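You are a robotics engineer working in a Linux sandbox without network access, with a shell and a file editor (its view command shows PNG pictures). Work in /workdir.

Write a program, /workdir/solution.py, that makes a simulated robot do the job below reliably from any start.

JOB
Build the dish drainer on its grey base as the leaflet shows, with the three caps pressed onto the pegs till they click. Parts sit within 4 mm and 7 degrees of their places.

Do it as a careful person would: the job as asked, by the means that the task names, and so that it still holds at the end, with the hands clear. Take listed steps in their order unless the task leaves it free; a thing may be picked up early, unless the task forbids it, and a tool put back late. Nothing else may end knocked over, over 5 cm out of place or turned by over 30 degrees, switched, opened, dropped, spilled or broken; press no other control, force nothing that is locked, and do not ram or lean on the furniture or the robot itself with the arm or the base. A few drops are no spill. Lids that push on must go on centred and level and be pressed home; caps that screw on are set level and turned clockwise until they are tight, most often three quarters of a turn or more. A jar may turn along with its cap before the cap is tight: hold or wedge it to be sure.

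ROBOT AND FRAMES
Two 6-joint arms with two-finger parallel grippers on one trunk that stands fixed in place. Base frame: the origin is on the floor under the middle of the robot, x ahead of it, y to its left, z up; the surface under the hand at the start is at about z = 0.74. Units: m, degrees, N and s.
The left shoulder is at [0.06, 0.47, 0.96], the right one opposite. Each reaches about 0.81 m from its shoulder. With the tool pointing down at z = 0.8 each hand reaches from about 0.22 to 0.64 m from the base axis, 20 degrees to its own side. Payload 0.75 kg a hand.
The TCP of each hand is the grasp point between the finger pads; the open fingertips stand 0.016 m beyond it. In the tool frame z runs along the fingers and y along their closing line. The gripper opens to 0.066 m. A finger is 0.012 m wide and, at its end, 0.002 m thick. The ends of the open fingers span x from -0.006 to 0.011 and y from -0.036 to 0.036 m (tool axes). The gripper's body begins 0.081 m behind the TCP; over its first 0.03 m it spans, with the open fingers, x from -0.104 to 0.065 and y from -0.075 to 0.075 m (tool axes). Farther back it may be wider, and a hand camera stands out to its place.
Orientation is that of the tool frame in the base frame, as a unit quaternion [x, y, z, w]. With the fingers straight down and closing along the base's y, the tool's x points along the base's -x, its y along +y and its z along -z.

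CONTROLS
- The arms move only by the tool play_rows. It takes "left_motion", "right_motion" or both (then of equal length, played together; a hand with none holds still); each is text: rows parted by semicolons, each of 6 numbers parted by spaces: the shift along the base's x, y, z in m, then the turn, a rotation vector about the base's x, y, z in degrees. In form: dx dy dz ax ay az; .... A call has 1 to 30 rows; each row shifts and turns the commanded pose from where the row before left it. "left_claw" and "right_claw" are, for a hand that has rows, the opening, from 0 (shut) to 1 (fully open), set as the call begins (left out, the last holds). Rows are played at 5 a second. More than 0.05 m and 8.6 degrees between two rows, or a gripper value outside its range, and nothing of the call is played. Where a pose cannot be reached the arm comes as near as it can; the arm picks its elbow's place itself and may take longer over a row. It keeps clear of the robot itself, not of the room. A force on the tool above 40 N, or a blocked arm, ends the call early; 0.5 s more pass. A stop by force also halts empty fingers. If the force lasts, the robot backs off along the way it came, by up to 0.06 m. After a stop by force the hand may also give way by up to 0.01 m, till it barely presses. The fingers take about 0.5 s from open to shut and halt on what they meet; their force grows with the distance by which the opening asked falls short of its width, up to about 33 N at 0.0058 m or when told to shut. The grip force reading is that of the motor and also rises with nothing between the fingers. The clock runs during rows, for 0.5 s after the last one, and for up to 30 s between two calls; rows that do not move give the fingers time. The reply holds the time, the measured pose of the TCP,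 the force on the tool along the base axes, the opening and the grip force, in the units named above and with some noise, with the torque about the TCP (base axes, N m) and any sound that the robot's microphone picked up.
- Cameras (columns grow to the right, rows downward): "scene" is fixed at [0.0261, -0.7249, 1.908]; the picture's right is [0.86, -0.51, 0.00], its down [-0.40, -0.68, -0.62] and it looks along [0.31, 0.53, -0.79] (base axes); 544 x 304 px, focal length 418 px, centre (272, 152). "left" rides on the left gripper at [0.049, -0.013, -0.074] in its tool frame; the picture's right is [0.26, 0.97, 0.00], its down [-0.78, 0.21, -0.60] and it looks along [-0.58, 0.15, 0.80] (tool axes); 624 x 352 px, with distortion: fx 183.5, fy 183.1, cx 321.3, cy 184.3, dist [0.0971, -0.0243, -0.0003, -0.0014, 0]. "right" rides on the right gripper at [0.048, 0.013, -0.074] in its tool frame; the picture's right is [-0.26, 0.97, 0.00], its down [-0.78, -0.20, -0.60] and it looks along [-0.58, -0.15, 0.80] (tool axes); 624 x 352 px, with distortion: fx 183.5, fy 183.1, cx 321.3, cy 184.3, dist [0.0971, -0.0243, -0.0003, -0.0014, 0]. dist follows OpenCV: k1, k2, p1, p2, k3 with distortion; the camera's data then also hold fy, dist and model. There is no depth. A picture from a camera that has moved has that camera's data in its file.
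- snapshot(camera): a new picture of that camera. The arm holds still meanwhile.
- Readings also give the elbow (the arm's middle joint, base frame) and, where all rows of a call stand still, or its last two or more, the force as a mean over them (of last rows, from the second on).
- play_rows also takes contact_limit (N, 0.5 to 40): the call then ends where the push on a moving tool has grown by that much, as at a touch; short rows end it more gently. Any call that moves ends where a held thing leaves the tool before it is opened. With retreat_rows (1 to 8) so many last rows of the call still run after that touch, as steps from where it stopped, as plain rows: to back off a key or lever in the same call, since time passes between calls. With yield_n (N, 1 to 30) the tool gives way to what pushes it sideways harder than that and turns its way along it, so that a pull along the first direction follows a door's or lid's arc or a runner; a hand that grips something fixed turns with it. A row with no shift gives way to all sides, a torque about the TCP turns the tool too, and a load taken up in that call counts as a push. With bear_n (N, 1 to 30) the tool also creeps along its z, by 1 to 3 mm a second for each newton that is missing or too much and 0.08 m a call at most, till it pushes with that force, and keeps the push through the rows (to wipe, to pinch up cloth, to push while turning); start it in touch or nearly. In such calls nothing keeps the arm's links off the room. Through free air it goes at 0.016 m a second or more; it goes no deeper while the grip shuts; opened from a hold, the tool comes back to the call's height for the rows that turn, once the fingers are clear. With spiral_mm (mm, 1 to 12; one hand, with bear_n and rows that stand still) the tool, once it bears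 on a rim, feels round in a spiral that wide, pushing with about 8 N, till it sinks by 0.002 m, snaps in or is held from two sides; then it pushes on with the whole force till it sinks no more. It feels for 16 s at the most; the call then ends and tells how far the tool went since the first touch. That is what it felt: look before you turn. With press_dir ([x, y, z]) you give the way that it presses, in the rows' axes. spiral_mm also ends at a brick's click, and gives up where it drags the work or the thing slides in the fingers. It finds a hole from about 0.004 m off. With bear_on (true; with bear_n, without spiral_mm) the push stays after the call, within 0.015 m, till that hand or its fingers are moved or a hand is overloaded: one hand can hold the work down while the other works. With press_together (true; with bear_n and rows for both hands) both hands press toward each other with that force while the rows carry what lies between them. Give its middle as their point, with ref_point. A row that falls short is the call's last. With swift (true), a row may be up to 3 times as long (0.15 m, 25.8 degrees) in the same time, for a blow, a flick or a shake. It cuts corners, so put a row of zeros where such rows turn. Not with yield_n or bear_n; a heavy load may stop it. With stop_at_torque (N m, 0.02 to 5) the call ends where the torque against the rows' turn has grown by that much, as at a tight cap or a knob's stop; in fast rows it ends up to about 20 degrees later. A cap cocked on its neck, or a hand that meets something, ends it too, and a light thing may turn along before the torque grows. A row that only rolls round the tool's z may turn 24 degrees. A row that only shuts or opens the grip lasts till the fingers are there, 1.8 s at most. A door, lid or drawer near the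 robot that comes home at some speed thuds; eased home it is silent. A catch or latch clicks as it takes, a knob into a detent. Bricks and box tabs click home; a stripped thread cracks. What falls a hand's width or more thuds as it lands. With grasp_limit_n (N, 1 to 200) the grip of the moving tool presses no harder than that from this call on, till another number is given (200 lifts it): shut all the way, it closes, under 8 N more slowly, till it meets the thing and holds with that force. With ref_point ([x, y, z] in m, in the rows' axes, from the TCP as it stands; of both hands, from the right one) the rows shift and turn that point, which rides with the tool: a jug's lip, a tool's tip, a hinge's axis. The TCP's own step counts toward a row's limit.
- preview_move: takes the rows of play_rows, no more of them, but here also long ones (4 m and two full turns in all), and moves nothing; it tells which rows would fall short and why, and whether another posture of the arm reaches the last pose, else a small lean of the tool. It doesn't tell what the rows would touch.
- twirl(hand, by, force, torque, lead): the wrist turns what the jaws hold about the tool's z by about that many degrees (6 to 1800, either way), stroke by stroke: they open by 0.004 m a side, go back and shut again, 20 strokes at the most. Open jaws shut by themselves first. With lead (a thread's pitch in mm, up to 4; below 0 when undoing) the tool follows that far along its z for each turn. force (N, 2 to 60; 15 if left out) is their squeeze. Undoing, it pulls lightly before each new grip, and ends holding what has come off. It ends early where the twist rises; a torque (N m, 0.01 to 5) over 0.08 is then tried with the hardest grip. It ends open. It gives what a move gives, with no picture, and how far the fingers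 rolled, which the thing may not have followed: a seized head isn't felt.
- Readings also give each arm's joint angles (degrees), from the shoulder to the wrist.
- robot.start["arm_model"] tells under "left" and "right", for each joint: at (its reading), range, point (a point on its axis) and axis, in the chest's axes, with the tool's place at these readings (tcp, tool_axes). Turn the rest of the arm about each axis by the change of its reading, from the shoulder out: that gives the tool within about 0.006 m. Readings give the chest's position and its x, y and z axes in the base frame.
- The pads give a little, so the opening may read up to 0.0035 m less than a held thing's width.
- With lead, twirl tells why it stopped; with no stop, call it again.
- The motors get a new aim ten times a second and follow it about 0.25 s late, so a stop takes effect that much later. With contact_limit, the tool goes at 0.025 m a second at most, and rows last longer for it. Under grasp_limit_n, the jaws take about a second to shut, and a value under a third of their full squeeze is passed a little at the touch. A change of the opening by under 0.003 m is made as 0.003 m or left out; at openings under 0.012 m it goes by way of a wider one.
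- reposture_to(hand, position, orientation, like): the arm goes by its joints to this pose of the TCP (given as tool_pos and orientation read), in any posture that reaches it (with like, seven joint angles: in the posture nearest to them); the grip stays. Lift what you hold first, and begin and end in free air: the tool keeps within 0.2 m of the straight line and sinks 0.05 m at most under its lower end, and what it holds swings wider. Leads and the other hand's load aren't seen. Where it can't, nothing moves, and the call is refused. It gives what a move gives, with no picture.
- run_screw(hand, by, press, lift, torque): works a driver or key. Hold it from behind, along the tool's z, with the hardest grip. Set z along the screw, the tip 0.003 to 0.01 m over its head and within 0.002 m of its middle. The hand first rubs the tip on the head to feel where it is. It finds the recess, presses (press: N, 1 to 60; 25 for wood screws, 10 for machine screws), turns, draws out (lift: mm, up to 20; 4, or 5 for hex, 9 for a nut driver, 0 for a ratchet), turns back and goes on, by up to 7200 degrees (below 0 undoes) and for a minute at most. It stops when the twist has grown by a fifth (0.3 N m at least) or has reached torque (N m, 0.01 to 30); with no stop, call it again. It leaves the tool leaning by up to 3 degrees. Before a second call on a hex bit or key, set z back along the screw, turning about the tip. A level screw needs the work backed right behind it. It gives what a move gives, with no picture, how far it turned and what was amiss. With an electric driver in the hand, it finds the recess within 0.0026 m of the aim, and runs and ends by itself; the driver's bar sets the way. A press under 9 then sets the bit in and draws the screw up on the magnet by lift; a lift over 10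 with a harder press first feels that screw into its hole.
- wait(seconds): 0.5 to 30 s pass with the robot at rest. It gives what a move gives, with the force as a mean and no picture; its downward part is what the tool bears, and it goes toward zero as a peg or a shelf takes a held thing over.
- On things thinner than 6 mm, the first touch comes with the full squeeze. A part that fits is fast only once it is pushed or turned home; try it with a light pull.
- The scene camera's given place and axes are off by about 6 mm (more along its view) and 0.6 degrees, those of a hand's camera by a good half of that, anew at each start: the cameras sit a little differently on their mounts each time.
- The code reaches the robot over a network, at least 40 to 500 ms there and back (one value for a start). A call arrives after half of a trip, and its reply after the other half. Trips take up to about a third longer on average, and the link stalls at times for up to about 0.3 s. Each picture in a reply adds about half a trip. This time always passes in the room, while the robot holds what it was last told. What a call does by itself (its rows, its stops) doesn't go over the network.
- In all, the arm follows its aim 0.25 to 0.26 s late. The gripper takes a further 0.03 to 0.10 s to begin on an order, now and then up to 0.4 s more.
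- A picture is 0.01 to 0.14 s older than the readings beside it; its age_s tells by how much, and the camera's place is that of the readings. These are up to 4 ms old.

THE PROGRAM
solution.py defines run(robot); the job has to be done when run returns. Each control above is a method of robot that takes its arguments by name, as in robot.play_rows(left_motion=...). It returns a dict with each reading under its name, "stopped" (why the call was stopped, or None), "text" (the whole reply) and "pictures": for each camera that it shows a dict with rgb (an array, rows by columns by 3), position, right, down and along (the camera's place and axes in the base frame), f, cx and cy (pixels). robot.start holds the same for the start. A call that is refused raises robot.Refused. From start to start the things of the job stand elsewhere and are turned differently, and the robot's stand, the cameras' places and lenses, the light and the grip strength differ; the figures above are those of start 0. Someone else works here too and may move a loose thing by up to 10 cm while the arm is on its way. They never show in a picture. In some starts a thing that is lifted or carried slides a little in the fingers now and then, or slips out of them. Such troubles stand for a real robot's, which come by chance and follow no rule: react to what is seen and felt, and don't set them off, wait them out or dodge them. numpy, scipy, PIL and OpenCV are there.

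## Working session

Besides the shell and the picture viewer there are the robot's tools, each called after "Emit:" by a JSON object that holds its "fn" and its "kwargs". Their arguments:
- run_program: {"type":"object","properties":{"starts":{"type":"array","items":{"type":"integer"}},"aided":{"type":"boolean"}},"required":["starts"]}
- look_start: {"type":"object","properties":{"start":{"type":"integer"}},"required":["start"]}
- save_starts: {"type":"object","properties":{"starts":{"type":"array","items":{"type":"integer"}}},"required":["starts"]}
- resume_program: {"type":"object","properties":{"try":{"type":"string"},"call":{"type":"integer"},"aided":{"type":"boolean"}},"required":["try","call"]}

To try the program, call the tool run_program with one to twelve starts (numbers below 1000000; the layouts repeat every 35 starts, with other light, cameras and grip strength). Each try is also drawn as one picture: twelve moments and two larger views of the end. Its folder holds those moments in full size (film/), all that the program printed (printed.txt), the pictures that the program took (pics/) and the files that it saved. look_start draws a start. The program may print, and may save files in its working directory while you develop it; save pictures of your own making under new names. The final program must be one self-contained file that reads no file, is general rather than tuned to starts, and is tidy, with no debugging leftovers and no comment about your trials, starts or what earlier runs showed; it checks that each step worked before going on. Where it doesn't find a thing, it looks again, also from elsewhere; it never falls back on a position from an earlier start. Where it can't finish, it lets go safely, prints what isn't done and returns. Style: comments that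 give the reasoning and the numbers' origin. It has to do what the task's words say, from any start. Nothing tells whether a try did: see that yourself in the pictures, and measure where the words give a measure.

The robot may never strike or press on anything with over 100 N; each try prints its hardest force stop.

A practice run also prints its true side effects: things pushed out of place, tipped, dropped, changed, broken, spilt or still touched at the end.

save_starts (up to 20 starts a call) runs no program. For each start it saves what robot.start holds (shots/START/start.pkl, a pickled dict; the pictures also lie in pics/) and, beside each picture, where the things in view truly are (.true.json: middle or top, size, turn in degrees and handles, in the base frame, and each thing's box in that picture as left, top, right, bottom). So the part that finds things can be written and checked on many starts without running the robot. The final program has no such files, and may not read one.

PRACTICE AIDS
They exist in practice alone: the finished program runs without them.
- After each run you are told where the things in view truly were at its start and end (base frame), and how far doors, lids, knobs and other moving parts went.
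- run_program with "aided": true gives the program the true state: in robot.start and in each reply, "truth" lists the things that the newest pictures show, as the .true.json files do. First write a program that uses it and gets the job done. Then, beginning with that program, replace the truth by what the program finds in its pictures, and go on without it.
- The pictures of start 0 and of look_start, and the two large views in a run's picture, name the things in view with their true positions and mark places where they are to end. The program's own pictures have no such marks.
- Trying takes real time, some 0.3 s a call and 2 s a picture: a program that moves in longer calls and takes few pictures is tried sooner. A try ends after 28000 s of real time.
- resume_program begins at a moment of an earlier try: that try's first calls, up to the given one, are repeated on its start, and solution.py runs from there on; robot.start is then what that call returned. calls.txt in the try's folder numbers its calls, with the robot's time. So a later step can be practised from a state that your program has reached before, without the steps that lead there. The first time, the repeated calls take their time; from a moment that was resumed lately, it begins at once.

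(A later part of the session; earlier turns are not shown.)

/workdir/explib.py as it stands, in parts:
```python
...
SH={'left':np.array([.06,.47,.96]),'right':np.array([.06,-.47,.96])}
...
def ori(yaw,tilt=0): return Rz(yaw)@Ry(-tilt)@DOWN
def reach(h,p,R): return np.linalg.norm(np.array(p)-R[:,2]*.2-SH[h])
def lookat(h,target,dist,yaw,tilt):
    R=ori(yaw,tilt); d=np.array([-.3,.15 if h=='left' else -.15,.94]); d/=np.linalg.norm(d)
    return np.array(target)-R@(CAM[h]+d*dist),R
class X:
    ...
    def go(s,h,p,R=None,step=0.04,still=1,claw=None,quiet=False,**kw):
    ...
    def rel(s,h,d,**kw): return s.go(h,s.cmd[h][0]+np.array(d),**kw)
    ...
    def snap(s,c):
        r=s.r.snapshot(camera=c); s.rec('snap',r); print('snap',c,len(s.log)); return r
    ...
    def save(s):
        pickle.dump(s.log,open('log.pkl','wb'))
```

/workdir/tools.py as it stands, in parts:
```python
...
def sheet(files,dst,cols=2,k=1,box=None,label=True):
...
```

```bash
cd /workdir; cat tmp/ba.py; cat tmp/ba2.py; cat tmp/lay.py; ls runs/*; cat shots/0/pics/000_scene.true.json | head -60; python -c "
import tools
tools.sheet(['start0/pics/000_scene.png','start0/pics/000_left.png','start0/pics/000_right.png'],'tmp/a.png',cols=2,k=1.5)"
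```

```text
import sys; sys.path.insert(0,'/workdir')
exec(''.join(open('/workdir/src/'+f).read() for f in ('a_geom.py','b_shapes.py','c_picture.py','d_fit.py')))
from tools import *
import time
def toolpose(st,h): return pose(Rotation.from_quat(st[h+'_orientation']).as_matrix(),st[h+'_tool_pos'])
def truth_bodies(things):
    B=[]
    for t in things:
        k={'drainer base':'tray','notched bearer':'bearer','plate hoop':'hoop','glass peg':'peg','cutlery cup':'cup','peg cap':'cap','hoop holder':'holder'}.get(t['name'],t['name'])
        B.append(Node(k,flat(*t['centre'][:2],(t['yaw']+(90 if k in('bearer','hoop') else 0))*DEG,t['foot_top_z'][0]),kind=k))
    return B
def fitcam(p,cam,bodies,use,reaches=(28,18,10,6,3,2)):
    T0=cam.T.copy(); info=np.diag(1/np.r_[[.012]*3,[4*DEG]*3]**2)
    for r in reaches:
        o=Outline(p,cam,use,bodies)
        if len(o.P)<10: return None
        o.locate(); o.match(r)
        for it in range(4):
            o.locate(); J=o.jacobian({cam:0}); e=o.residual(); c=max(.5,r/(2+it*1.5))
            w=o.strength*o.share/(1+(e/c)**2)**2/c**2*np.where(o.creases(),.2 if r<4 else 0,1)*(o.kind!=RIDGE)
            d=np.linalg.solve(J.T@(J*w[:,None])+info,J.T@(w*e)-info@untwist(inv(T0)@cam.T)); cam.T=cam.T@twist(d)
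    return o
def views(run):
    L=pickle.load(open(f'runs/{run}/log.pkl','rb')); V=[]
    for i,l in enumerate(L):
        if l[0]=='snap':
            h=list(l[1]['pictures'])[0]
            if h=='scene': continue
            st=[x[1] for x in L[:i] if x[0]=='go'][-1]
            p=Picture(l[1]['pictures'][h]); T=toolpose(st,h); p.hide_fingers(inv(T)@p.given,st[h+'_finger_gap'],7); p.classify(p.free)
            V.append(dict(p=p,h=h,st=st,T=T,cam=Node('cam',p.given.copy()),i=i,run=run))
    return V
if __name__=='__main__':
    things=json.load(open('shots/0/pics/000_scene.true.json'))['things']
    B=truth_bodies(things); B[5].T=B[5].T
    B.append(Node('holder',flat(.5067,-.2212,-85*DEG,.74),kind='holder'))
    ims=[]
    for v in views('004_start0'):
        t=time.time(); o=fitcam(v['p'],v['cam'],B,[b for b in B if b.kind not in ('hoop',)])
        Tt=v['cam'].T@inv(inv(v['T'])@v['p'].given); e=untwist(inv(v['T'])@Tt)
        print(v['h'],v['i'],v['st'][v['h']+'_joint angles'],(e[:3]*1000).round(1),(e[3:]/DEG).round(1),'%.2fs'%(time.time()-t))
        ims.append(draw(o,1.5))
    sheet([ims[i] for i in (1,6,7,8,18,20)],'tmp/a.png',2)
exec(open('/workdir/tmp/ba.py').read().split("if __name__")[0])
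from scipy.spatial import cKDTree
def setdims(D,bodies):
    S=make_shapes(D); SHAPES.update(S)
    for b in bodies: b.shape=S[b.kind]
def bundle(V,bodies,prior,D,keys,reaches,intr=False,dimsig=3.,verbose=True,crease=.2):
    """V: views with 'cam','use','all'; prior: node -> (T0, sigma6)"""
    nodes=list(prior); index={n:i for i,n in enumerate(nodes)}; n6=6*len(nodes); D0=dict(D)
    for r in reaches:
        for v in V:
            o=v['o']=Outline(v['p'],v['cam'],v['use'],v['all'])
            if len(o.P)>3: o.locate(); o.match(r)
        SD=[make_shapes({**D,k:D[k]+1e-3}) for k in keys]; S0=make_shapes(D)
        for v in V:
            o=v['o']
            if len(o.P)<=3: continue
            dP=np.zeros((len(keys),len(o.P),3))
            for i,b in enumerate(o.bodies):
                m=o.owner==i
                if not m.any(): continue
                eye=(inv(b.world())@v['cam'].world())[:3,3]; P0=S0[b.kind].contour(eye)[0]; idx=cKDTree(P0).query(o.P[m])[1]
                for j,S in enumerate(SD):
                    P1=S[b.kind].contour(eye)[0]
                    if len(P1)==len(P0): dP[j,m]=(P1-P0)[idx]*1e3
            v['dP']=dP
        for it in range(3):
            N=n6+len(keys)+4; H=np.zeros((N,N)); g=np.zeros(N); E=[]
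            for v in V:
                o=v['o']
                if len(o.P)<=3: continue
                o.locate(); J=o.jacobian(index); e=o.residual(); c=max(.45,r/(2+it*1.5))
                Jd=np.zeros((len(e),len(keys)+4))
                for i,b in enumerate(o.bodies):
                    m=o.owner==i
                    gl=o.jacobian({b:0})[m,:3] if b not in o.camera.chain() else 0
                    Jd[m,:len(keys)]=np.einsum('knj,nj->nk',v['dP'][:,m],gl)
                p=o.picture; xy=(o.uv-p.centre); r2=((o.Xc[:,:2]/o.Xc[:,2:])**2).sum(1)
                Jd[:,-4]=(xy*o.normal).sum(1); Jd[:,-3:-1]=o.normal; Jd[:,-1]=(xy*o.normal).sum(1)*r2
                J=np.c_[J,Jd]
                w=o.strength*o.share/(1+(e/c)**2)**2/c**2*np.where(o.creases(),crease if r<4 else 0,1)
                H+=J.T@(J*w[:,None]); g+=J.T@(w*e); E.append(e[(o.strength>.3)&~o.creases()])
            for n,i in index.items():
                T0,s=prior[n]; sl=slice(6*i,6*i+6); H[sl,sl]+=np.diag(1/s**2); g[sl]-=untwist(inv(T0)@n.T)/s**2
            for j,k in enumerate(keys): H[n6+j,n6+j]+=1/dimsig**2; g[n6+j]-=(D[k]-D0[k])/dimsig**2
            H[-4:,-4:]+=np.diag(1/np.array([.02,3,3,.02])**2) if intr else np.eye(4)*1e14
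            d=np.linalg.solve(H,g)
            for n,i in index.items(): n.T=n.T@twist(d[6*i:6*i+6])
            for j,k in enumerate(keys):
                D[k]+=d[n6+j]
                for v in V:
                    if len(v['o'].P)>3: v['o'].P=v['o'].P+v['dP'][j]*d[n6+j]
            for v in V: p=v['p']; p.focal=p.focal*(1+d[-4]); p.centre=p.centre+d[-3:-1]; p.dist[0]+=d[-1]
        setdims(D,bodies); E=np.concatenate(E)
        if verbose: print('reach',r,'n',len(E),'mad %.3f'%np.median(abs(E)),'in %.2f'%(abs(E)<.7).mean())
    sd=np.sqrt(np.diag(np.linalg.inv(H)))
    if verbose: print(', '.join('%s=%.2f(%.2f)'%(k,D[k],sd[n6+j]) for j,k in enumerate(keys)),V[0]['p'].focal,V[0]['p'].centre,V[0]['p'].dist)
    return np.linalg.inv(H),index
if __name__=='__main__':
    D=dict(DIM); D.update(HOOP_PITCH=48,HOOP_HOLE=3.6,PEG_X0=-96,PEG_PITCH=55,PEG_HOLE=7.5,BN_X=77,HOLDER_L=220)
    things=json.load(open('shots/0/pics/000_scene.true.json'))['things']
    B=truth_bodies(things); B.append(Node('holder',flat(.5067,-.2212,-85*DEG,.74),kind='holder'))
    B.append(Node('cap',flat(.362,.097,0,.74),kind='cap')); setdims(D,B)
    V=views('004_start0')[1:]+[v for v in views('005_start0') if 14<=v['i']+1<=22]
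    prior={}
    for b in B: prior[b]=(b.T.copy(),np.r_[.0005,.0005,.0001,.0005,.0005,.4*DEG] if b.kind not in('hoop','peg') else np.r_[.0005,.0005,.0005,.02,.02,.01])
    for b in B[-2:]: prior[b][1][:2]=.005
    for v in V:
        if v['h']=='left': v['cam'].T=v['T']@twist(np.r_[.002,0,-.003,2*DEG,2*DEG,-2.5*DEG])@inv(v['T'])@v['p'].given
        v['use']=B; v['all']=B; fitcam(v['p'],v['cam'],B,[b for b in B if b.kind!='hoop'],(16,10,6)); prior[v['cam']]=(v['cam'].T.copy(),np.r_[[.01]*3,[.05]*3])
    keys=[k for k in D if k not in('TRAY_WALL','TRAY_FLOOR','POCKET_Y0','HOLDER_HOOP_Y','HOLDER_PEG_Y','HOLDER_PITCH','HOLDER_PEG_PITCH','RAIL_L','RAIL_H')]
    bundle(V,B,prior,D,keys,(8,6,5,4,3,3,2,2))
    for b in B: print(b.kind,(b.T[:3,3]*1000).round(1),(rotvec(b.T)/DEG).round(2))
    sheet([draw(V[i]['o'],1.5) for i in (6,7,19,23,24,25)],'tmp/a.png',2)
    pickle.dump((D,[(b.kind,b.T) for b in B]),open('tmp/ba0.pkl','wb'))
    bundle(V,B,prior,D,keys,(2,2),intr=True)
import json,pickle,numpy as np
for s in range(35):
    T={}
    for c in ('scene','left','right'):
        for t in json.load(open(f'shots/{s}/pics/000_{c}.true.json'))['things']:
            T[(t['name'],tuple(t['centre']))]=t
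    st=pickle.load(open(f'shots/{s}/start.pkl','rb'))
    o=f"{s}: "
    for n in ('drainer base','notched bearer','hoop rail','peg rail','cutlery cup','peg cap'):
        o+=n.split()[0][:3]+n.split()[1][:1]+' '+' '.join('(%d,%d,%d)'%(t['centre'][0]*1000,t['centre'][1]*1000,t['yaw']) if n not in('cutlery cup','peg cap') else '(%d,%d)'%(t['centre'][0]*1000,t['centre'][1]*1000) for k,t in T.items() if k[0]==n)+' '
    h=[t for k,t in T.items() if k[0]=='plate hoop']
    p=[t for k,t in T.items() if k[0]=='glass peg']
    o+='hoops%d %s %d pegs%d'%(len(h),np.round(np.mean([t['centre'] for t in h],0)*1000) if h else '',h[0]['yaw'] if h else 0,len(p))
    o+=' z0 %.3f'%min(t['foot_top_z'][0] for t in T.values())
    oth=set(k[0] for k in T)-{'drainer base','notched bearer','hoop rail','peg rail','cutlery cup','peg cap','plate hoop','glass peg'}
    print(o,oth or '', 'chest',st['chest position'][2], 'sh',st['arm_model']['left']['point'][1][:2])
S={}
for s in range(35):
    for c in ('scene','left','right'):
        for t in json.load(open(f'shots/{s}/pics/000_{c}.true.json'))['things']:
            S.setdefault(t['name'],set()).add(tuple(t['size'])+(t['tilt'],))
print(S)
runs/003_start6:
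pics

runs/004_start0:
calls.txt
film
film.png
log.pkl
pics
printed.txt
solution.py

runs/005_start0:
calls.txt
film
film.png
log.pkl
pics
printed.txt
solution.py

runs/006_start0:
calls.txt
film
film.png
log.pkl
pics
printed.txt
solution.py
{"time_s": 0.0, "things": [{"name": "drainer base", "centre": [0.516, 0.093, 0.75], "size": [0.33, 0.23, 0.02], "yaw": -89.0, "tilt": 0, "foot_top_z": [0.74, 0.76], "box": [234, 100, 324, 187]}, {"name": "notched bearer", "centre": [0.489, 0.57, 0.753], "size": [0.02, 0.2, 0.026], "yaw": -70.0, "tilt": 0, "foot_top_z": [0.74, 0.766], "box": [189, 64, 205, 82]}, {"name": "notched bearer", "centre": [0.39, 0.482, 0.753], "size": [0.02, 0.2, 0.026], "yaw": -82.0, "tilt": 0, "foot_top_z": [0.74, 0.766], "box": [171, 74, 215, 101]}, {"name": "hoop rail", "centre": [0.45, 0.293, 0.754], "size": [0.3, 0.022, 0.028], "yaw": -1.0, "tilt": 0, "foot_top_z": [0.74, 0.768], "box": [191, 94, 266, 130]}, {"name": "hoop rail", "centre": [0.498, 0.336, 0.754], "size": [0.3, 0.022, 0.028], "yaw": 0.0, "tilt": 0, "foot_top_z": [0.74, 0.768], "box": [199, 82, 271, 116]}, {"name": "peg rail", "centre": [0.475, 0.4, 0.761], "size": [0.3, 0.022, 0.043], "yaw": 0.0, "tilt": 0, "foot_top_z": [0.74, 0.783], "box": [186, 75, 258, 110]}, {"name": "plate hoop", "centre": [0.523, -0.131, 0.794], "size": [0.013, 0.084, 0.098], "yaw": -85.0, "tilt": 0, "foot_top_z": [0.745, 0.843], "box": [298, 165, 320, 189]}, {"name": "plate hoop", "centre": [0.527, -0.175, 0.794], "size": [0.013, 0.084, 0.098], "yaw": -85.0, "tilt": 0, "foot_top_z": [0.745, 0.843], "box": [307, 174, 329, 198]}, {"name": "plate hoop", "centre": [0.532, -0.219, 0.794], "size": [0.013, 0.084, 0.098], "yaw": -85.0, "tilt": 0, "foot_top_z": [0.745, 0.843], "box": [315, 184, 338, 208]}, {"name": "plate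 hoop", "centre": [0.536, -0.262, 0.794], "size": [0.013, 0.084, 0.098], "yaw": -85.0, "tilt": 0, "foot_top_z": [0.745, 0.843], "box": [324, 193, 347, 218]}, {"name": "plate hoop", "centre": [0.54, -0.306, 0.794], "size": [0.013, 0.084, 0.098], "yaw": -85.0, "tilt": 0, "foot_top_z": [0.745, 0.843], "box": [334, 204, 357, 229]}, {"name": "glass peg", "centre": [0.433, -0.161, 0.8], "size": [0.014, 0.014, 0.11], "yaw": -85.0, "tilt": 0, "foot_top_z": [0.745, 0.855], "box": [287, 184, 293, 203]}, {"name": "glass peg", "centre": [0.439, -0.227, 0.8], "size": [0.014, 0.014, 0.11], "yaw": -85.0, "tilt": 0, "foot_top_z": [0.745, 0.855], "box": [300, 200, 307, 218]}, {"name": "glass peg", "centre": [0.445, -0.293, 0.8], "size": [0.014, 0.014, 0.11], "yaw": -85.0, "tilt": 0, "foot_top_z": [0.745, 0.855], "box": [314, 216, 321, 234]}, {"name": "cutlery cup", "centre": [0.356, -0.331, 0.785], "size": [0.055, 0.055, 0.089], "yaw": -171.0, "tilt": 0, "foot_top_z": [0.74, 0.829], "box": [288, 237, 309, 268]}, {"name": "peg cap", "centre": [0.333, 0.034, 0.749], "size": [0.018, 0.018, 0.018], "yaw": -47.0, "tilt": 0, "foot_top_z": [0.74, 0.758], "box": [231, 170, 236, 177]}]}
```

View /workdir/tmp/a.png

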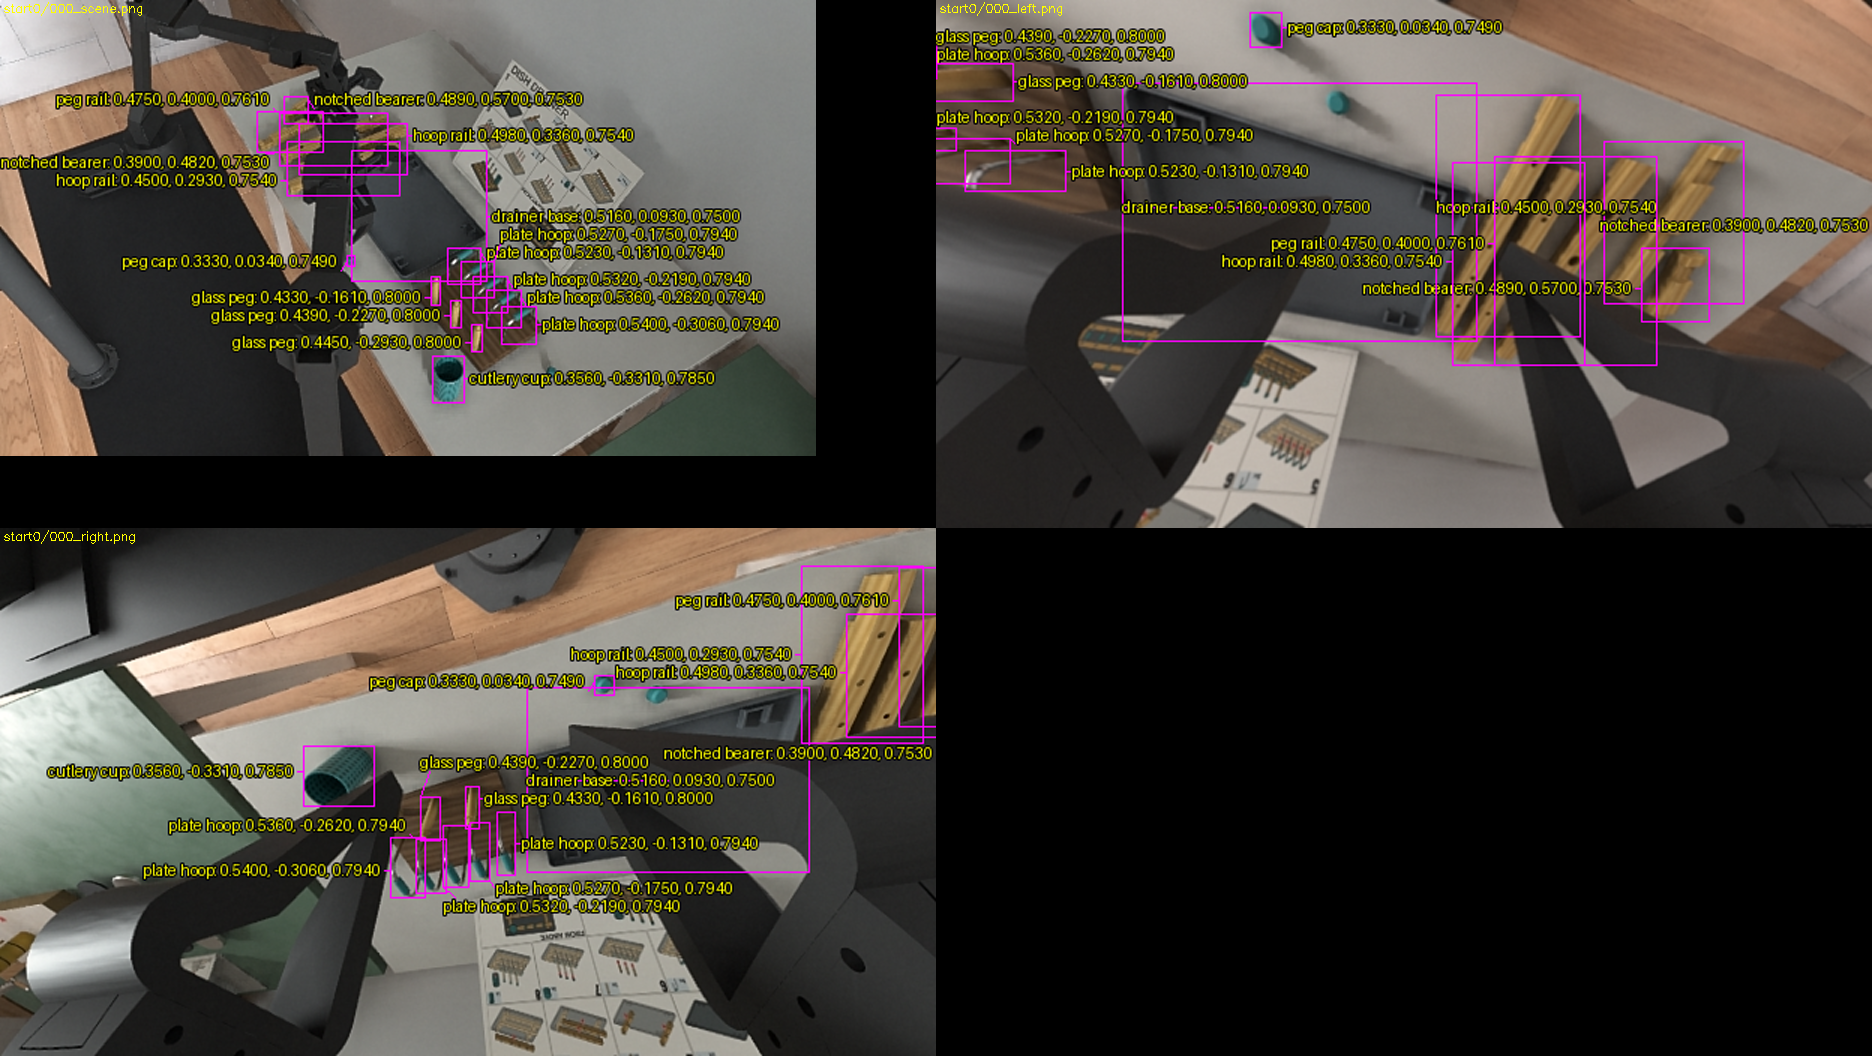

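```bash
cd /workdir; python - <<'E'
import pickle,numpy as np
st=pickle.load(open('shots/0/start.pkl','rb'))
print(st['arm_model'])
print(st['text'][:1500])
E
python tmp/lay.py | cut -c1-260
cat explib.py > solution.py; cat >> solution.py <<'E'
def run(robot):
    x=X(robot); rng=np.random.default_rng(1)
    tray=[t for v in [robot.start['truth']] for t in (v if isinstance(v,list) else sum(v.values(),[])) if t['name']=='drainer base'][0]
    c=np.array(tray['centre']); c[2]=.74
    x.go('left',[.3,.35,1.03]); x.go('right',[.3,-.35,1.03])
    for h,sg in (('right',-1),('left',1)):
        base=np.array([.40,sg*.10,.90]); az=np.degrees(np.arctan2(*(base-SH[h])[1::-1]))
        x.go(h,base+[0,0,.05],ori(az,20)); x.go(h,base)
        x.snap(h)
        for ax in range(3):
            for s,n in ((1,5),(-1,10),(1,5)):
                for i in range(n):
                    d=np.zeros(3); d[ax]=s*.002; x.rel(h,d,still=0)
                    if i%5==4 or i==1: x.snap(h)
        for ax in range(3):
            for s,n in ((1,3),(-1,6),(1,3)):
                for i in range(n):
                    d=np.zeros(3); d[ax]=s*1.; x.go(h,x.cmd[h][0],Rot.from_rotvec(d,degrees=True).as_matrix()@x.cmd[h][1],still=0)
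                    if i%3==2: x.snap(h)
        x.rel(h,[0,0,.06])
        k=0
        while k<24:
            tg=c+[rng.uniform(-.15,.05),sg*rng.uniform(-.05,.3),0]
            az=np.degrees(np.arctan2(*(tg-SH[h])[1::-1]))
            p,R=lookat(h,tg,rng.uniform(.24,.34),az+rng.uniform(-90,90),rng.uniform(0,35))
            if reach(h,p,R)>.58 or reach(h,p,R)<.25 or p[2]<.92 or p[0]>c[0]+.03: continue
            k+=1; x.go(h,p,R,still=0); x.snap(h)
        x.go(h,[.3,sg*.35,1.03],ori(0))
    x.save()
E
python - <<'E'
import pickle
L=pickle.load(open('/workdir/runs/005_start0/log.pkl','rb'))
for l in L:
    if 'truth' in l[1]: print(type(l[1]['truth']), str(l[1]['truth'])[:200]); break
print(L[0][1]['text'])
E
```

```text
{'left': {'at': [42.8, 16.53, 0.0, 81.98, 0.13, 82.68, 42.53], 'range': [[-175.0, 175.0], [-104.0, 70.0], [0.0, 0.0], [2.0, 178.0], [-175.0, 175.0], [-105.0, 126.0], [-175.0, 175.0]], 'point': [[0.06, 0.47, -0.048], [0.06, 0.47, 0.0], [0.06, 0.47, 0.0], [0.1645, 0.3732, 0.2706], [0.3097, 0.2388, 0.241], [0.3822, 0.1716, 0.2262], [0.3805, 0.1729, 0.1215]], 'axis': [[0.0, 0.0, -1.0], [0.6794, 0.7337, 0.0], [0.0, 0.0, 0.0], [0.6794, 0.7337, 0.0], [-0.7257, 0.6719, 0.1481], [0.6792, 0.734, -0.0022], [0.0168, -0.0126, 0.9998]], 'slides': [False, False, False, False, False, False, False], 'tcp': [0.3789, 0.1741, 0.0265], 'tool_axes': [[-0.9999, 0.0036, 0.016], [0.0038, 0.9999, 0.0125], [-0.016, 0.0126, -0.9998]]}, 'right': {'at': [60.5, 15.83, 0.0, 70.34, 0.08, 95.06, 60.14], 'range': [[-175.0, 175.0], [-104.0, 70.0], [0.0, 0.0], [2.0, 178.0], [-175.0, 175.0], [-105.0, 126.0], [-175.0, 175.0]], 'point': [[0.06, -0.47, -0.0481], [0.06, -0.47, 0.0], [0.06, -0.47, 0.0], [0.1285, -0.3489, 0.2724], [0.2268, -0.1752, 0.2857], [0.2759, -0.0884, 0.2924], [0.2747,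 -0.0903, 0.1877]], 'axis': [[0.0, 0.0, 1.0], [-0.8703, 0.4925, 0.0], [0.0, 0.0, 0.0], [-0.8703, 0.4925, 0.0], [0.4914, 0.8684, 0.0668], [-0.8704, 0.4924, 0.0014], [-0.0118, -0.018, -0.9998]], 'slides': [False, False, False, False, False, False, False], 'tcp': [0.2736, -0.092, 0.0927], 'tool_axes': [[-0.9999, -0.0055, 0.0111], [-0.0057, 0.9998, -0.0179], [-0.011, -0.018, -0.9998]]}}
t: 0.0
left_tool_pos: [0.379, 0.1741, 0.9866]
left_orientation: [0.002, 1.0, 0.006, -0.008]
left_contact_force: [-0.1, -0.9, 0.1]
left_torque: [0.03, 0.04, -0.01]
left_finger_gap: 0.066
left_grasp_force: 0.1
left_joint angles: [42.8, 16.5, 0.0, 82.0, 0.1, 82.7, 42.5]
left_elbow: [0.165, 0.3728, 1.231]
right_tool_pos: [0.2736, -0.092, 1.0526]
right_orientation: [-0.003, 1.0, -0.009, -0.005]
right_contact_force: [0.9, -0.1, 0.0]
right_torque: [-0.04, -0.02, 0.02]
right_finger_gap: 0.066
right_grasp_force: 0.1
right_joint angles: [60.5, 15.8, 0.0, 70.3, 0.1, 95.1, 60.1]
right_elbow: [0.129, -0.349, 1.2319]
chest position: [0.0, 0.0, 0.9598]
chest axes: [[1.0, 0.0, 0.0], [0.0, 1.0, 0.0], [0.0, 0.0, 1.0]]
0: drab (516,93,-89) notb (489,570,-70) (390,482,-82) hoor (450,293,-1) (498,336,0) pegr (475,400,0) cutc (356,-331) pegc (333,34) hoops5 [ 532. -219.  794.] -85 pegs3 z0 0.740  chest 0.9598 sh [0.06, 0.47]
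1: drab (542,83,180) notb (555,384,-79) (596,524,44) hoor (503,230,2) (564,281,2) pegr (558,328,0) cutc (418,-115) pegc (518,-445) hoops5 [ 573. -294.  794.] -85 pegs3 z0 0.740  chest 0.9601 sh [0.06, 0.47]
2: drab (395,-8,-93) notb (408,345,-91) (465,483,148) hoor (474,197,-1) (451,258,-1) pegr (425,300,0) cutc (399,-529) pegc (562,-89) hoops5 [ 498. -332.  794.] -89 pegs3 z0 0.740  chest 0.96 sh [0.06, 0.47]
3: drab (364,-19,-93) notb (438,351,-95) (533,445,59) hoor (430,192,-5) (425,245,0) pegr (393,299,1) cutc (485,-543) pegc (383,-276) hoops5 [ 552. -333.  794.] -90 pegs3 z0 0.740  chest 0.9598 sh [0.06, 0.47]
4: drab (459,38,-92) notb (370,420,-103) (410,515,-87) hoor (407,253,0) (433,302,2) pegr (426,356,1) cutc (325,-261) pegc (286,-378) hoops5 [ 535. -318.  794.] -86 pegs3 z0 0.740  chest 0.9602 sh [0.06, 0.47]
5: drab (516,-60,-93) notb (520,305,-90) (527,424,-156) hoor (488,147,-2) (498,199,3) pegr (499,257,3) cutc (452,-608) pegc (357,-146) hoops5 [ 577. -365.  794.] -87 pegs3 z0 0.740  chest 0.9599 sh [0.06, 0.47]
6: drab (524,45,-88) notb (502,455,-98) (547,507,-91) hoor (511,267,-9) (547,380,-177) pegr (567,583,166) cutc (421,-437) pegc (361,-36) hoops5 [ 625. -273.  794.] -71 pegs3 z0 0.740  chest 0.9601 sh [0.06, 0.47]
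7: drab (564,-13,-92) notb (490,340,-92) (502,447,-68) hoor (583,199,-2) (525,245,0) pegr (641,285,180) cutc (393,-81) pegc (469,-396) hoops5 [ 631. -370.  794.] -100 pegs3 z0 0.740  chest 0.9602 sh [0.06, 0.47]
8: drab (450,106,176) notb (392,455,99) (523,589,-73) hoor (469,292,0) (410,338,-2) pegr (415,389,1) cutc (294,-136) pegc (337,-361) hoops5 [ 510. -235.  794.] -90 pegs3 z0 0.740  chest 0.96 sh [0.06, 0.47]
9: drab (428,0,-90) notb (411,372,90) (410,463,70) hoor (424,202,1) (425,245,0) pegr (438,310,-2) cutc (311,-291) pegc (341,-426) hoops5 [ 521. -304.  794.] -77 pegs3 z0 0.740  chest 0.9601 sh [0.06, 0.47]
10: drab (567,44,-89) notb (581,409,-102) (525,502,78) hoor (516,237,0) (547,295,-5) pegr (525,350,0) cutc (399,-257) pegc (600,-162) hoops5 [ 648. -326.  794.] -90 pegs3 z0 0.740  chest 0.9599 sh [0.06, 0.47]
11: drab (411,72,177) notb (442,409,-89) (511,513,125) hoor (465,247,-2) (425,295,0) pegr (438,361,3) cutc (340,-294) pegc (262,-319) hoops5 [ 551. -247.  794.] -92 pegs3 z0 0.740  chest 0.9599 sh [0.06, 0.47]
12: drab (389,-59,-87) notb (450,352,-97) (351,444,83) hoor (413,151,-3) (421,206,1) pegr (429,266,0) cutc (313,-281) pegc (325,-538) hoops5 [ 546. -374.  794.] -86 pegs3 z0 0.740  chest 0.96 sh [0.06, 0.47]
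13: drab (403,-21,-97) notb (486,396,-86) (339,473,-84) hoor (403,195,3) (375,245,0) pegr (406,294,-3) cutc (293,-523) pegc  hoops5 [ 431. -351.  794.] -97 pegs3 z0 0.740 {'hoop holder'} chest 0.9599 sh [0.06, 0.47]
14: drab (422,58,166) notb (519,470,86) (445,610,114) hoor (489,276,2) (505,353,1) pegr (481,396,-1) cutc (349,-208) pegc (340,-270) hoops5 [ 516. -236.  794.] -83 pegs3 z0 0.740  chest 0.9602 sh [0.06, 0.47]
15: drab (504,138,-86) notb (482,494,-91) (444,636,30) hoor (509,346,3) (532,398,-2) pegr (513,442,1) cutc (551,-351) pegc (411,-262) hoops5 [ 592. -168.  794.] -88 pegs3 z0 0.740  chest 0.96 sh [0.06, 0.47]
16: drab (436,-20,-92) notb (420,355,-90) (441,416,97) hoor (420,221,-4) (417,514,19) pegr (405,293,5) cutc (326,-245) pegc (517,-534) hoops5 [ 541. -325.  794.] -84 pegs3 z0 0.740  chest 0.96 sh [0.06, 0.47]
17: drab (396,100,8) notb (315,506,-84) (526,579,-134) hoor (365,319,-14) (366,400,-2) pegr (375,450,0) cutc (282,-383) pegc (311,-196) hoops5 [ 473. -200.  794.] -101 pegs3 z0 0.740  chest 0.96 sh [0.06, 0.47]
18: drab (550,14,-6) notb (459,409,-84) (549,516,100) hoor (505,248,2) (525,295,0) pegr (521,359,0) cutc (487,-502) pegc (444,-197) hoops5 [ 635. -292.  794.] -76 pegs3 z0 0.740  chest 0.9601 sh [0.06, 0.47]
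19: drab (570,-20,-93) notb (526,386,-92) (507,504,-35) hoor (531,199,-2) (621,260,0) pegr (553,308,1) cutc (408,-276) pegc (388,-144) hoops5 [ 603. -337.  794.] -98 pegs3 z0 0.740  chest 0.9598 sh [0.06, 0.47]
20: drab (433,54,-87) notb (442,625,-94) (437,532,-80) hoor (428,266,-6) (403,333,-3) pegr (376,411,9) cutc (283,-272) pegc (269,-88) hoops5 [ 524. -275.  794.] -101 pegs3 z0 0.740  chest 0.96 sh [0.06, 0.47]
21: drab (508,-9,91) notb (486,356,-86) (415,498,163) hoor (463,197,0) (456,249,4) pegr (546,313,0) cutc (381,-492) pegc (386,-310) hoops5 [ 603. -340.  794.] -90 pegs3 z0 0.740  chest 0.9601 sh [0.06, 0.47]
22: drab (412,-81,-89) notb (482,330,-85) (326,381,-92) hoor (425,141,1) (407,233,-166) pegr (443,442,175) cutc (370,-374) pegc (354,-446) hoops5 [ 556. -413.  794.] -95 pegs3 z0 0.740  chest 0.9598 sh [0.06, 0.47]
23: drab (623,98,-90) notb (570,505,-90) (599,553,92) hoor (621,330,1) (439,142,-92) pegr (576,435,10) cutc (427,-205) pegc (470,-94) hoops5 [ 642. -202.  794.] -90 pegs3 z0 0.740  chest 0.9602 sh [0.06, 0.47]
24: drab (539,-64,-88) notb (485,434,66) (592,335,-100) hoor (553,146,1) (525,200,4) pegr (521,273,-2) cutc (367,-289) pegc (426,-401) hoops5 [ 611. -415.  794.] -114 pegs3 z0 0.740  chest 0.9599 sh [0.06, 0.47]
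25: drab (559,135,-86) notb (486,505,-85) (534,619,-111) hoor (538,342,-2) (566,391,-2) pegr (626,443,0) cutc (448,-352) pegc (379,184) hoops5 [ 616. -178.  794.] -89 pegs3 z0 0.740  chest 0.96 sh [0.06, 0.47]
26: drab (417,69,-4) notb (483,249,-90) (420,587,-128) hoor (416,295,1) (425,350,-2) pegr (448,398,-1) cutc (264,-215) pegc (357,-97) hoops5 [ 510. -219.  794.] -91 pegs3 z0 0.740  chest 0.9599 sh [0.06, 0.47]
27: drab (444,142,-88) notb (370,647,75) (429,583,-91) hoor (425,340,0) (425,416,0) pegr (495,499,-175) cutc (351,-372) pegc (266,42) hoops5 [ 471. -180.  794.] -94 pegs3 z0 0.740  chest 0.9602 sh [0.06, 0.47]
28: drab (414,-9,-6) notb (447,517,103) (320,412,79) hoor (444,168,-4) (407,234,5) pegr (476,319,7) cutc (312,-366) pegc (278,-227) hoops5 [ 548. -310.  794.] -100 pegs3 z0 0.740  chest 0.9599 sh [0.06, 0.47]
29: drab (429,61,89) notb (356,584,-85) (367,515,-83) hoor (417,303,-2) (409,359,-1) pegr (437,448,-4) cutc (339,-377) pegc (358,-216) hoops5 [ 532. -267.  794.] -92 pegs3 z0 0.740  chest 0.96 sh [0.06, 0.47]
30: drab (543,126,-84) notb (491,503,90) (643,563,79) hoor (512,335,-2) (493,407,-1) pegr (525,450,0) cutc (441,-405) pegc (373,176) hoops5 [ 651. -197.  794.] -91 pegs3 z0 0.740  chest 0.9599 sh [0.06, 0.47]
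31: drab (528,-16,89) notb (460,351,-91) (668,481,-154) hoor (503,196,4) (529,246,0) pegr (510,309,1) cutc (582,-508) pegc (361,-344) hoops5 [ 610. -335.  794.] -90 pegs3 z0 0.740  chest 0.96 sh [0.06, 0.47]
32: drab (372,120,-4) notb (304,472,-91) (501,551,-65) hoor (389,287,1) (389,343,1) pegr (385,402,1) cutc (562,-376) pegc (220,-99) hoops5 [ 407. -158.  794.] -68 pegs3 z0 0.740  chest 0.9599 sh [0.06, 0.47]
33: drab (597,39,-92) notb (616,404,-84) (473,527,-49) hoor (582,241,1) (656,291,-1) pegr (603,335,-1) cutc (741,-362) pegc (450,-241) hoops5 [ 612. -270.  794.] -85 pegs3 z0 0.740  chest 0.96 sh [0.06, 0.47]
34: drab (436,53,84) notb (370,405,-90) (358,515,-124) hoor (218,97,88) (399,278,8) pegr (411,360,-180) cutc (260,-187) pegc (346,-166) hoops5 [ 508. -323.  794.] -96 pegs3 z0 0.740  chest 0.9599 sh [0.06, 0.47]
{'drainer base': {(0.33, 0.23, 0.02, 0)}, 'notched bearer': {(0.02, 0.2, 0.026, 0)}, 'hoop rail': {(0.3, 0.022, 0.028, 0)}, 'peg rail': {(0.3, 0.022, 0.043, 0)}, 'plate hoop': {(0.013, 0.084, 0.098, 0)}, 'glass peg': {(0.014, 0.014, 0.11, 0)}, 'cutlery cup': {
<class 'list'> [{'name': 'drainer base', 'centre': [0.516, 0.093, 0.75], 'size': [0.33, 0.23, 0.02], 'yaw': -89.0, 'tilt': 0, 'foot_top_z': [0.74, 0.76]}, {'name': 'notched bearer', 'centre': [0.489, 0.57, 0.753], '
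t: 2.8
left_tool_pos: [0.3791, 0.1735, 0.9866]
left_orientation: [0.002, 1.0, 0.004, -0.007]
left_contact_force: [3.3, -2.6, 0.5]
left_torque: [0.09, 0.0, 0.08]
left_finger_gap: 0.066
left_grasp_force: 0.0
left_joint angles: [42.8, 16.5, 0.0, 82.0, 0.2, 82.4, 42.5]
left_elbow: [0.1639, 0.3729, 1.2312]
right_tool_pos: [0.299, -0.4494, 1.0042]
right_orientation: [0.0, 1.0, 0.006, -0.003]
right_contact_force: [5.9, 1.5, 2.1]
right_torque: [-0.06, 0.07, -0.11]
right_finger_gap: 0.066
right_grasp_force: 0.1
right_joint angles: [4.3, -21.3, 0.0, 122.3, 0.8, 79.3, 4.1]
right_elbow: [0.0061, -0.474, 1.2608]
right joints allow a turn about the tool's z of: [170.0, -170.0]
chest position: [0.0, 0.0, 0.9598]
chest axes: [[1.0, 0.0, 0.0], [0.0, 1.0, 0.0], [0.0, 0.0, 1.0]]
```

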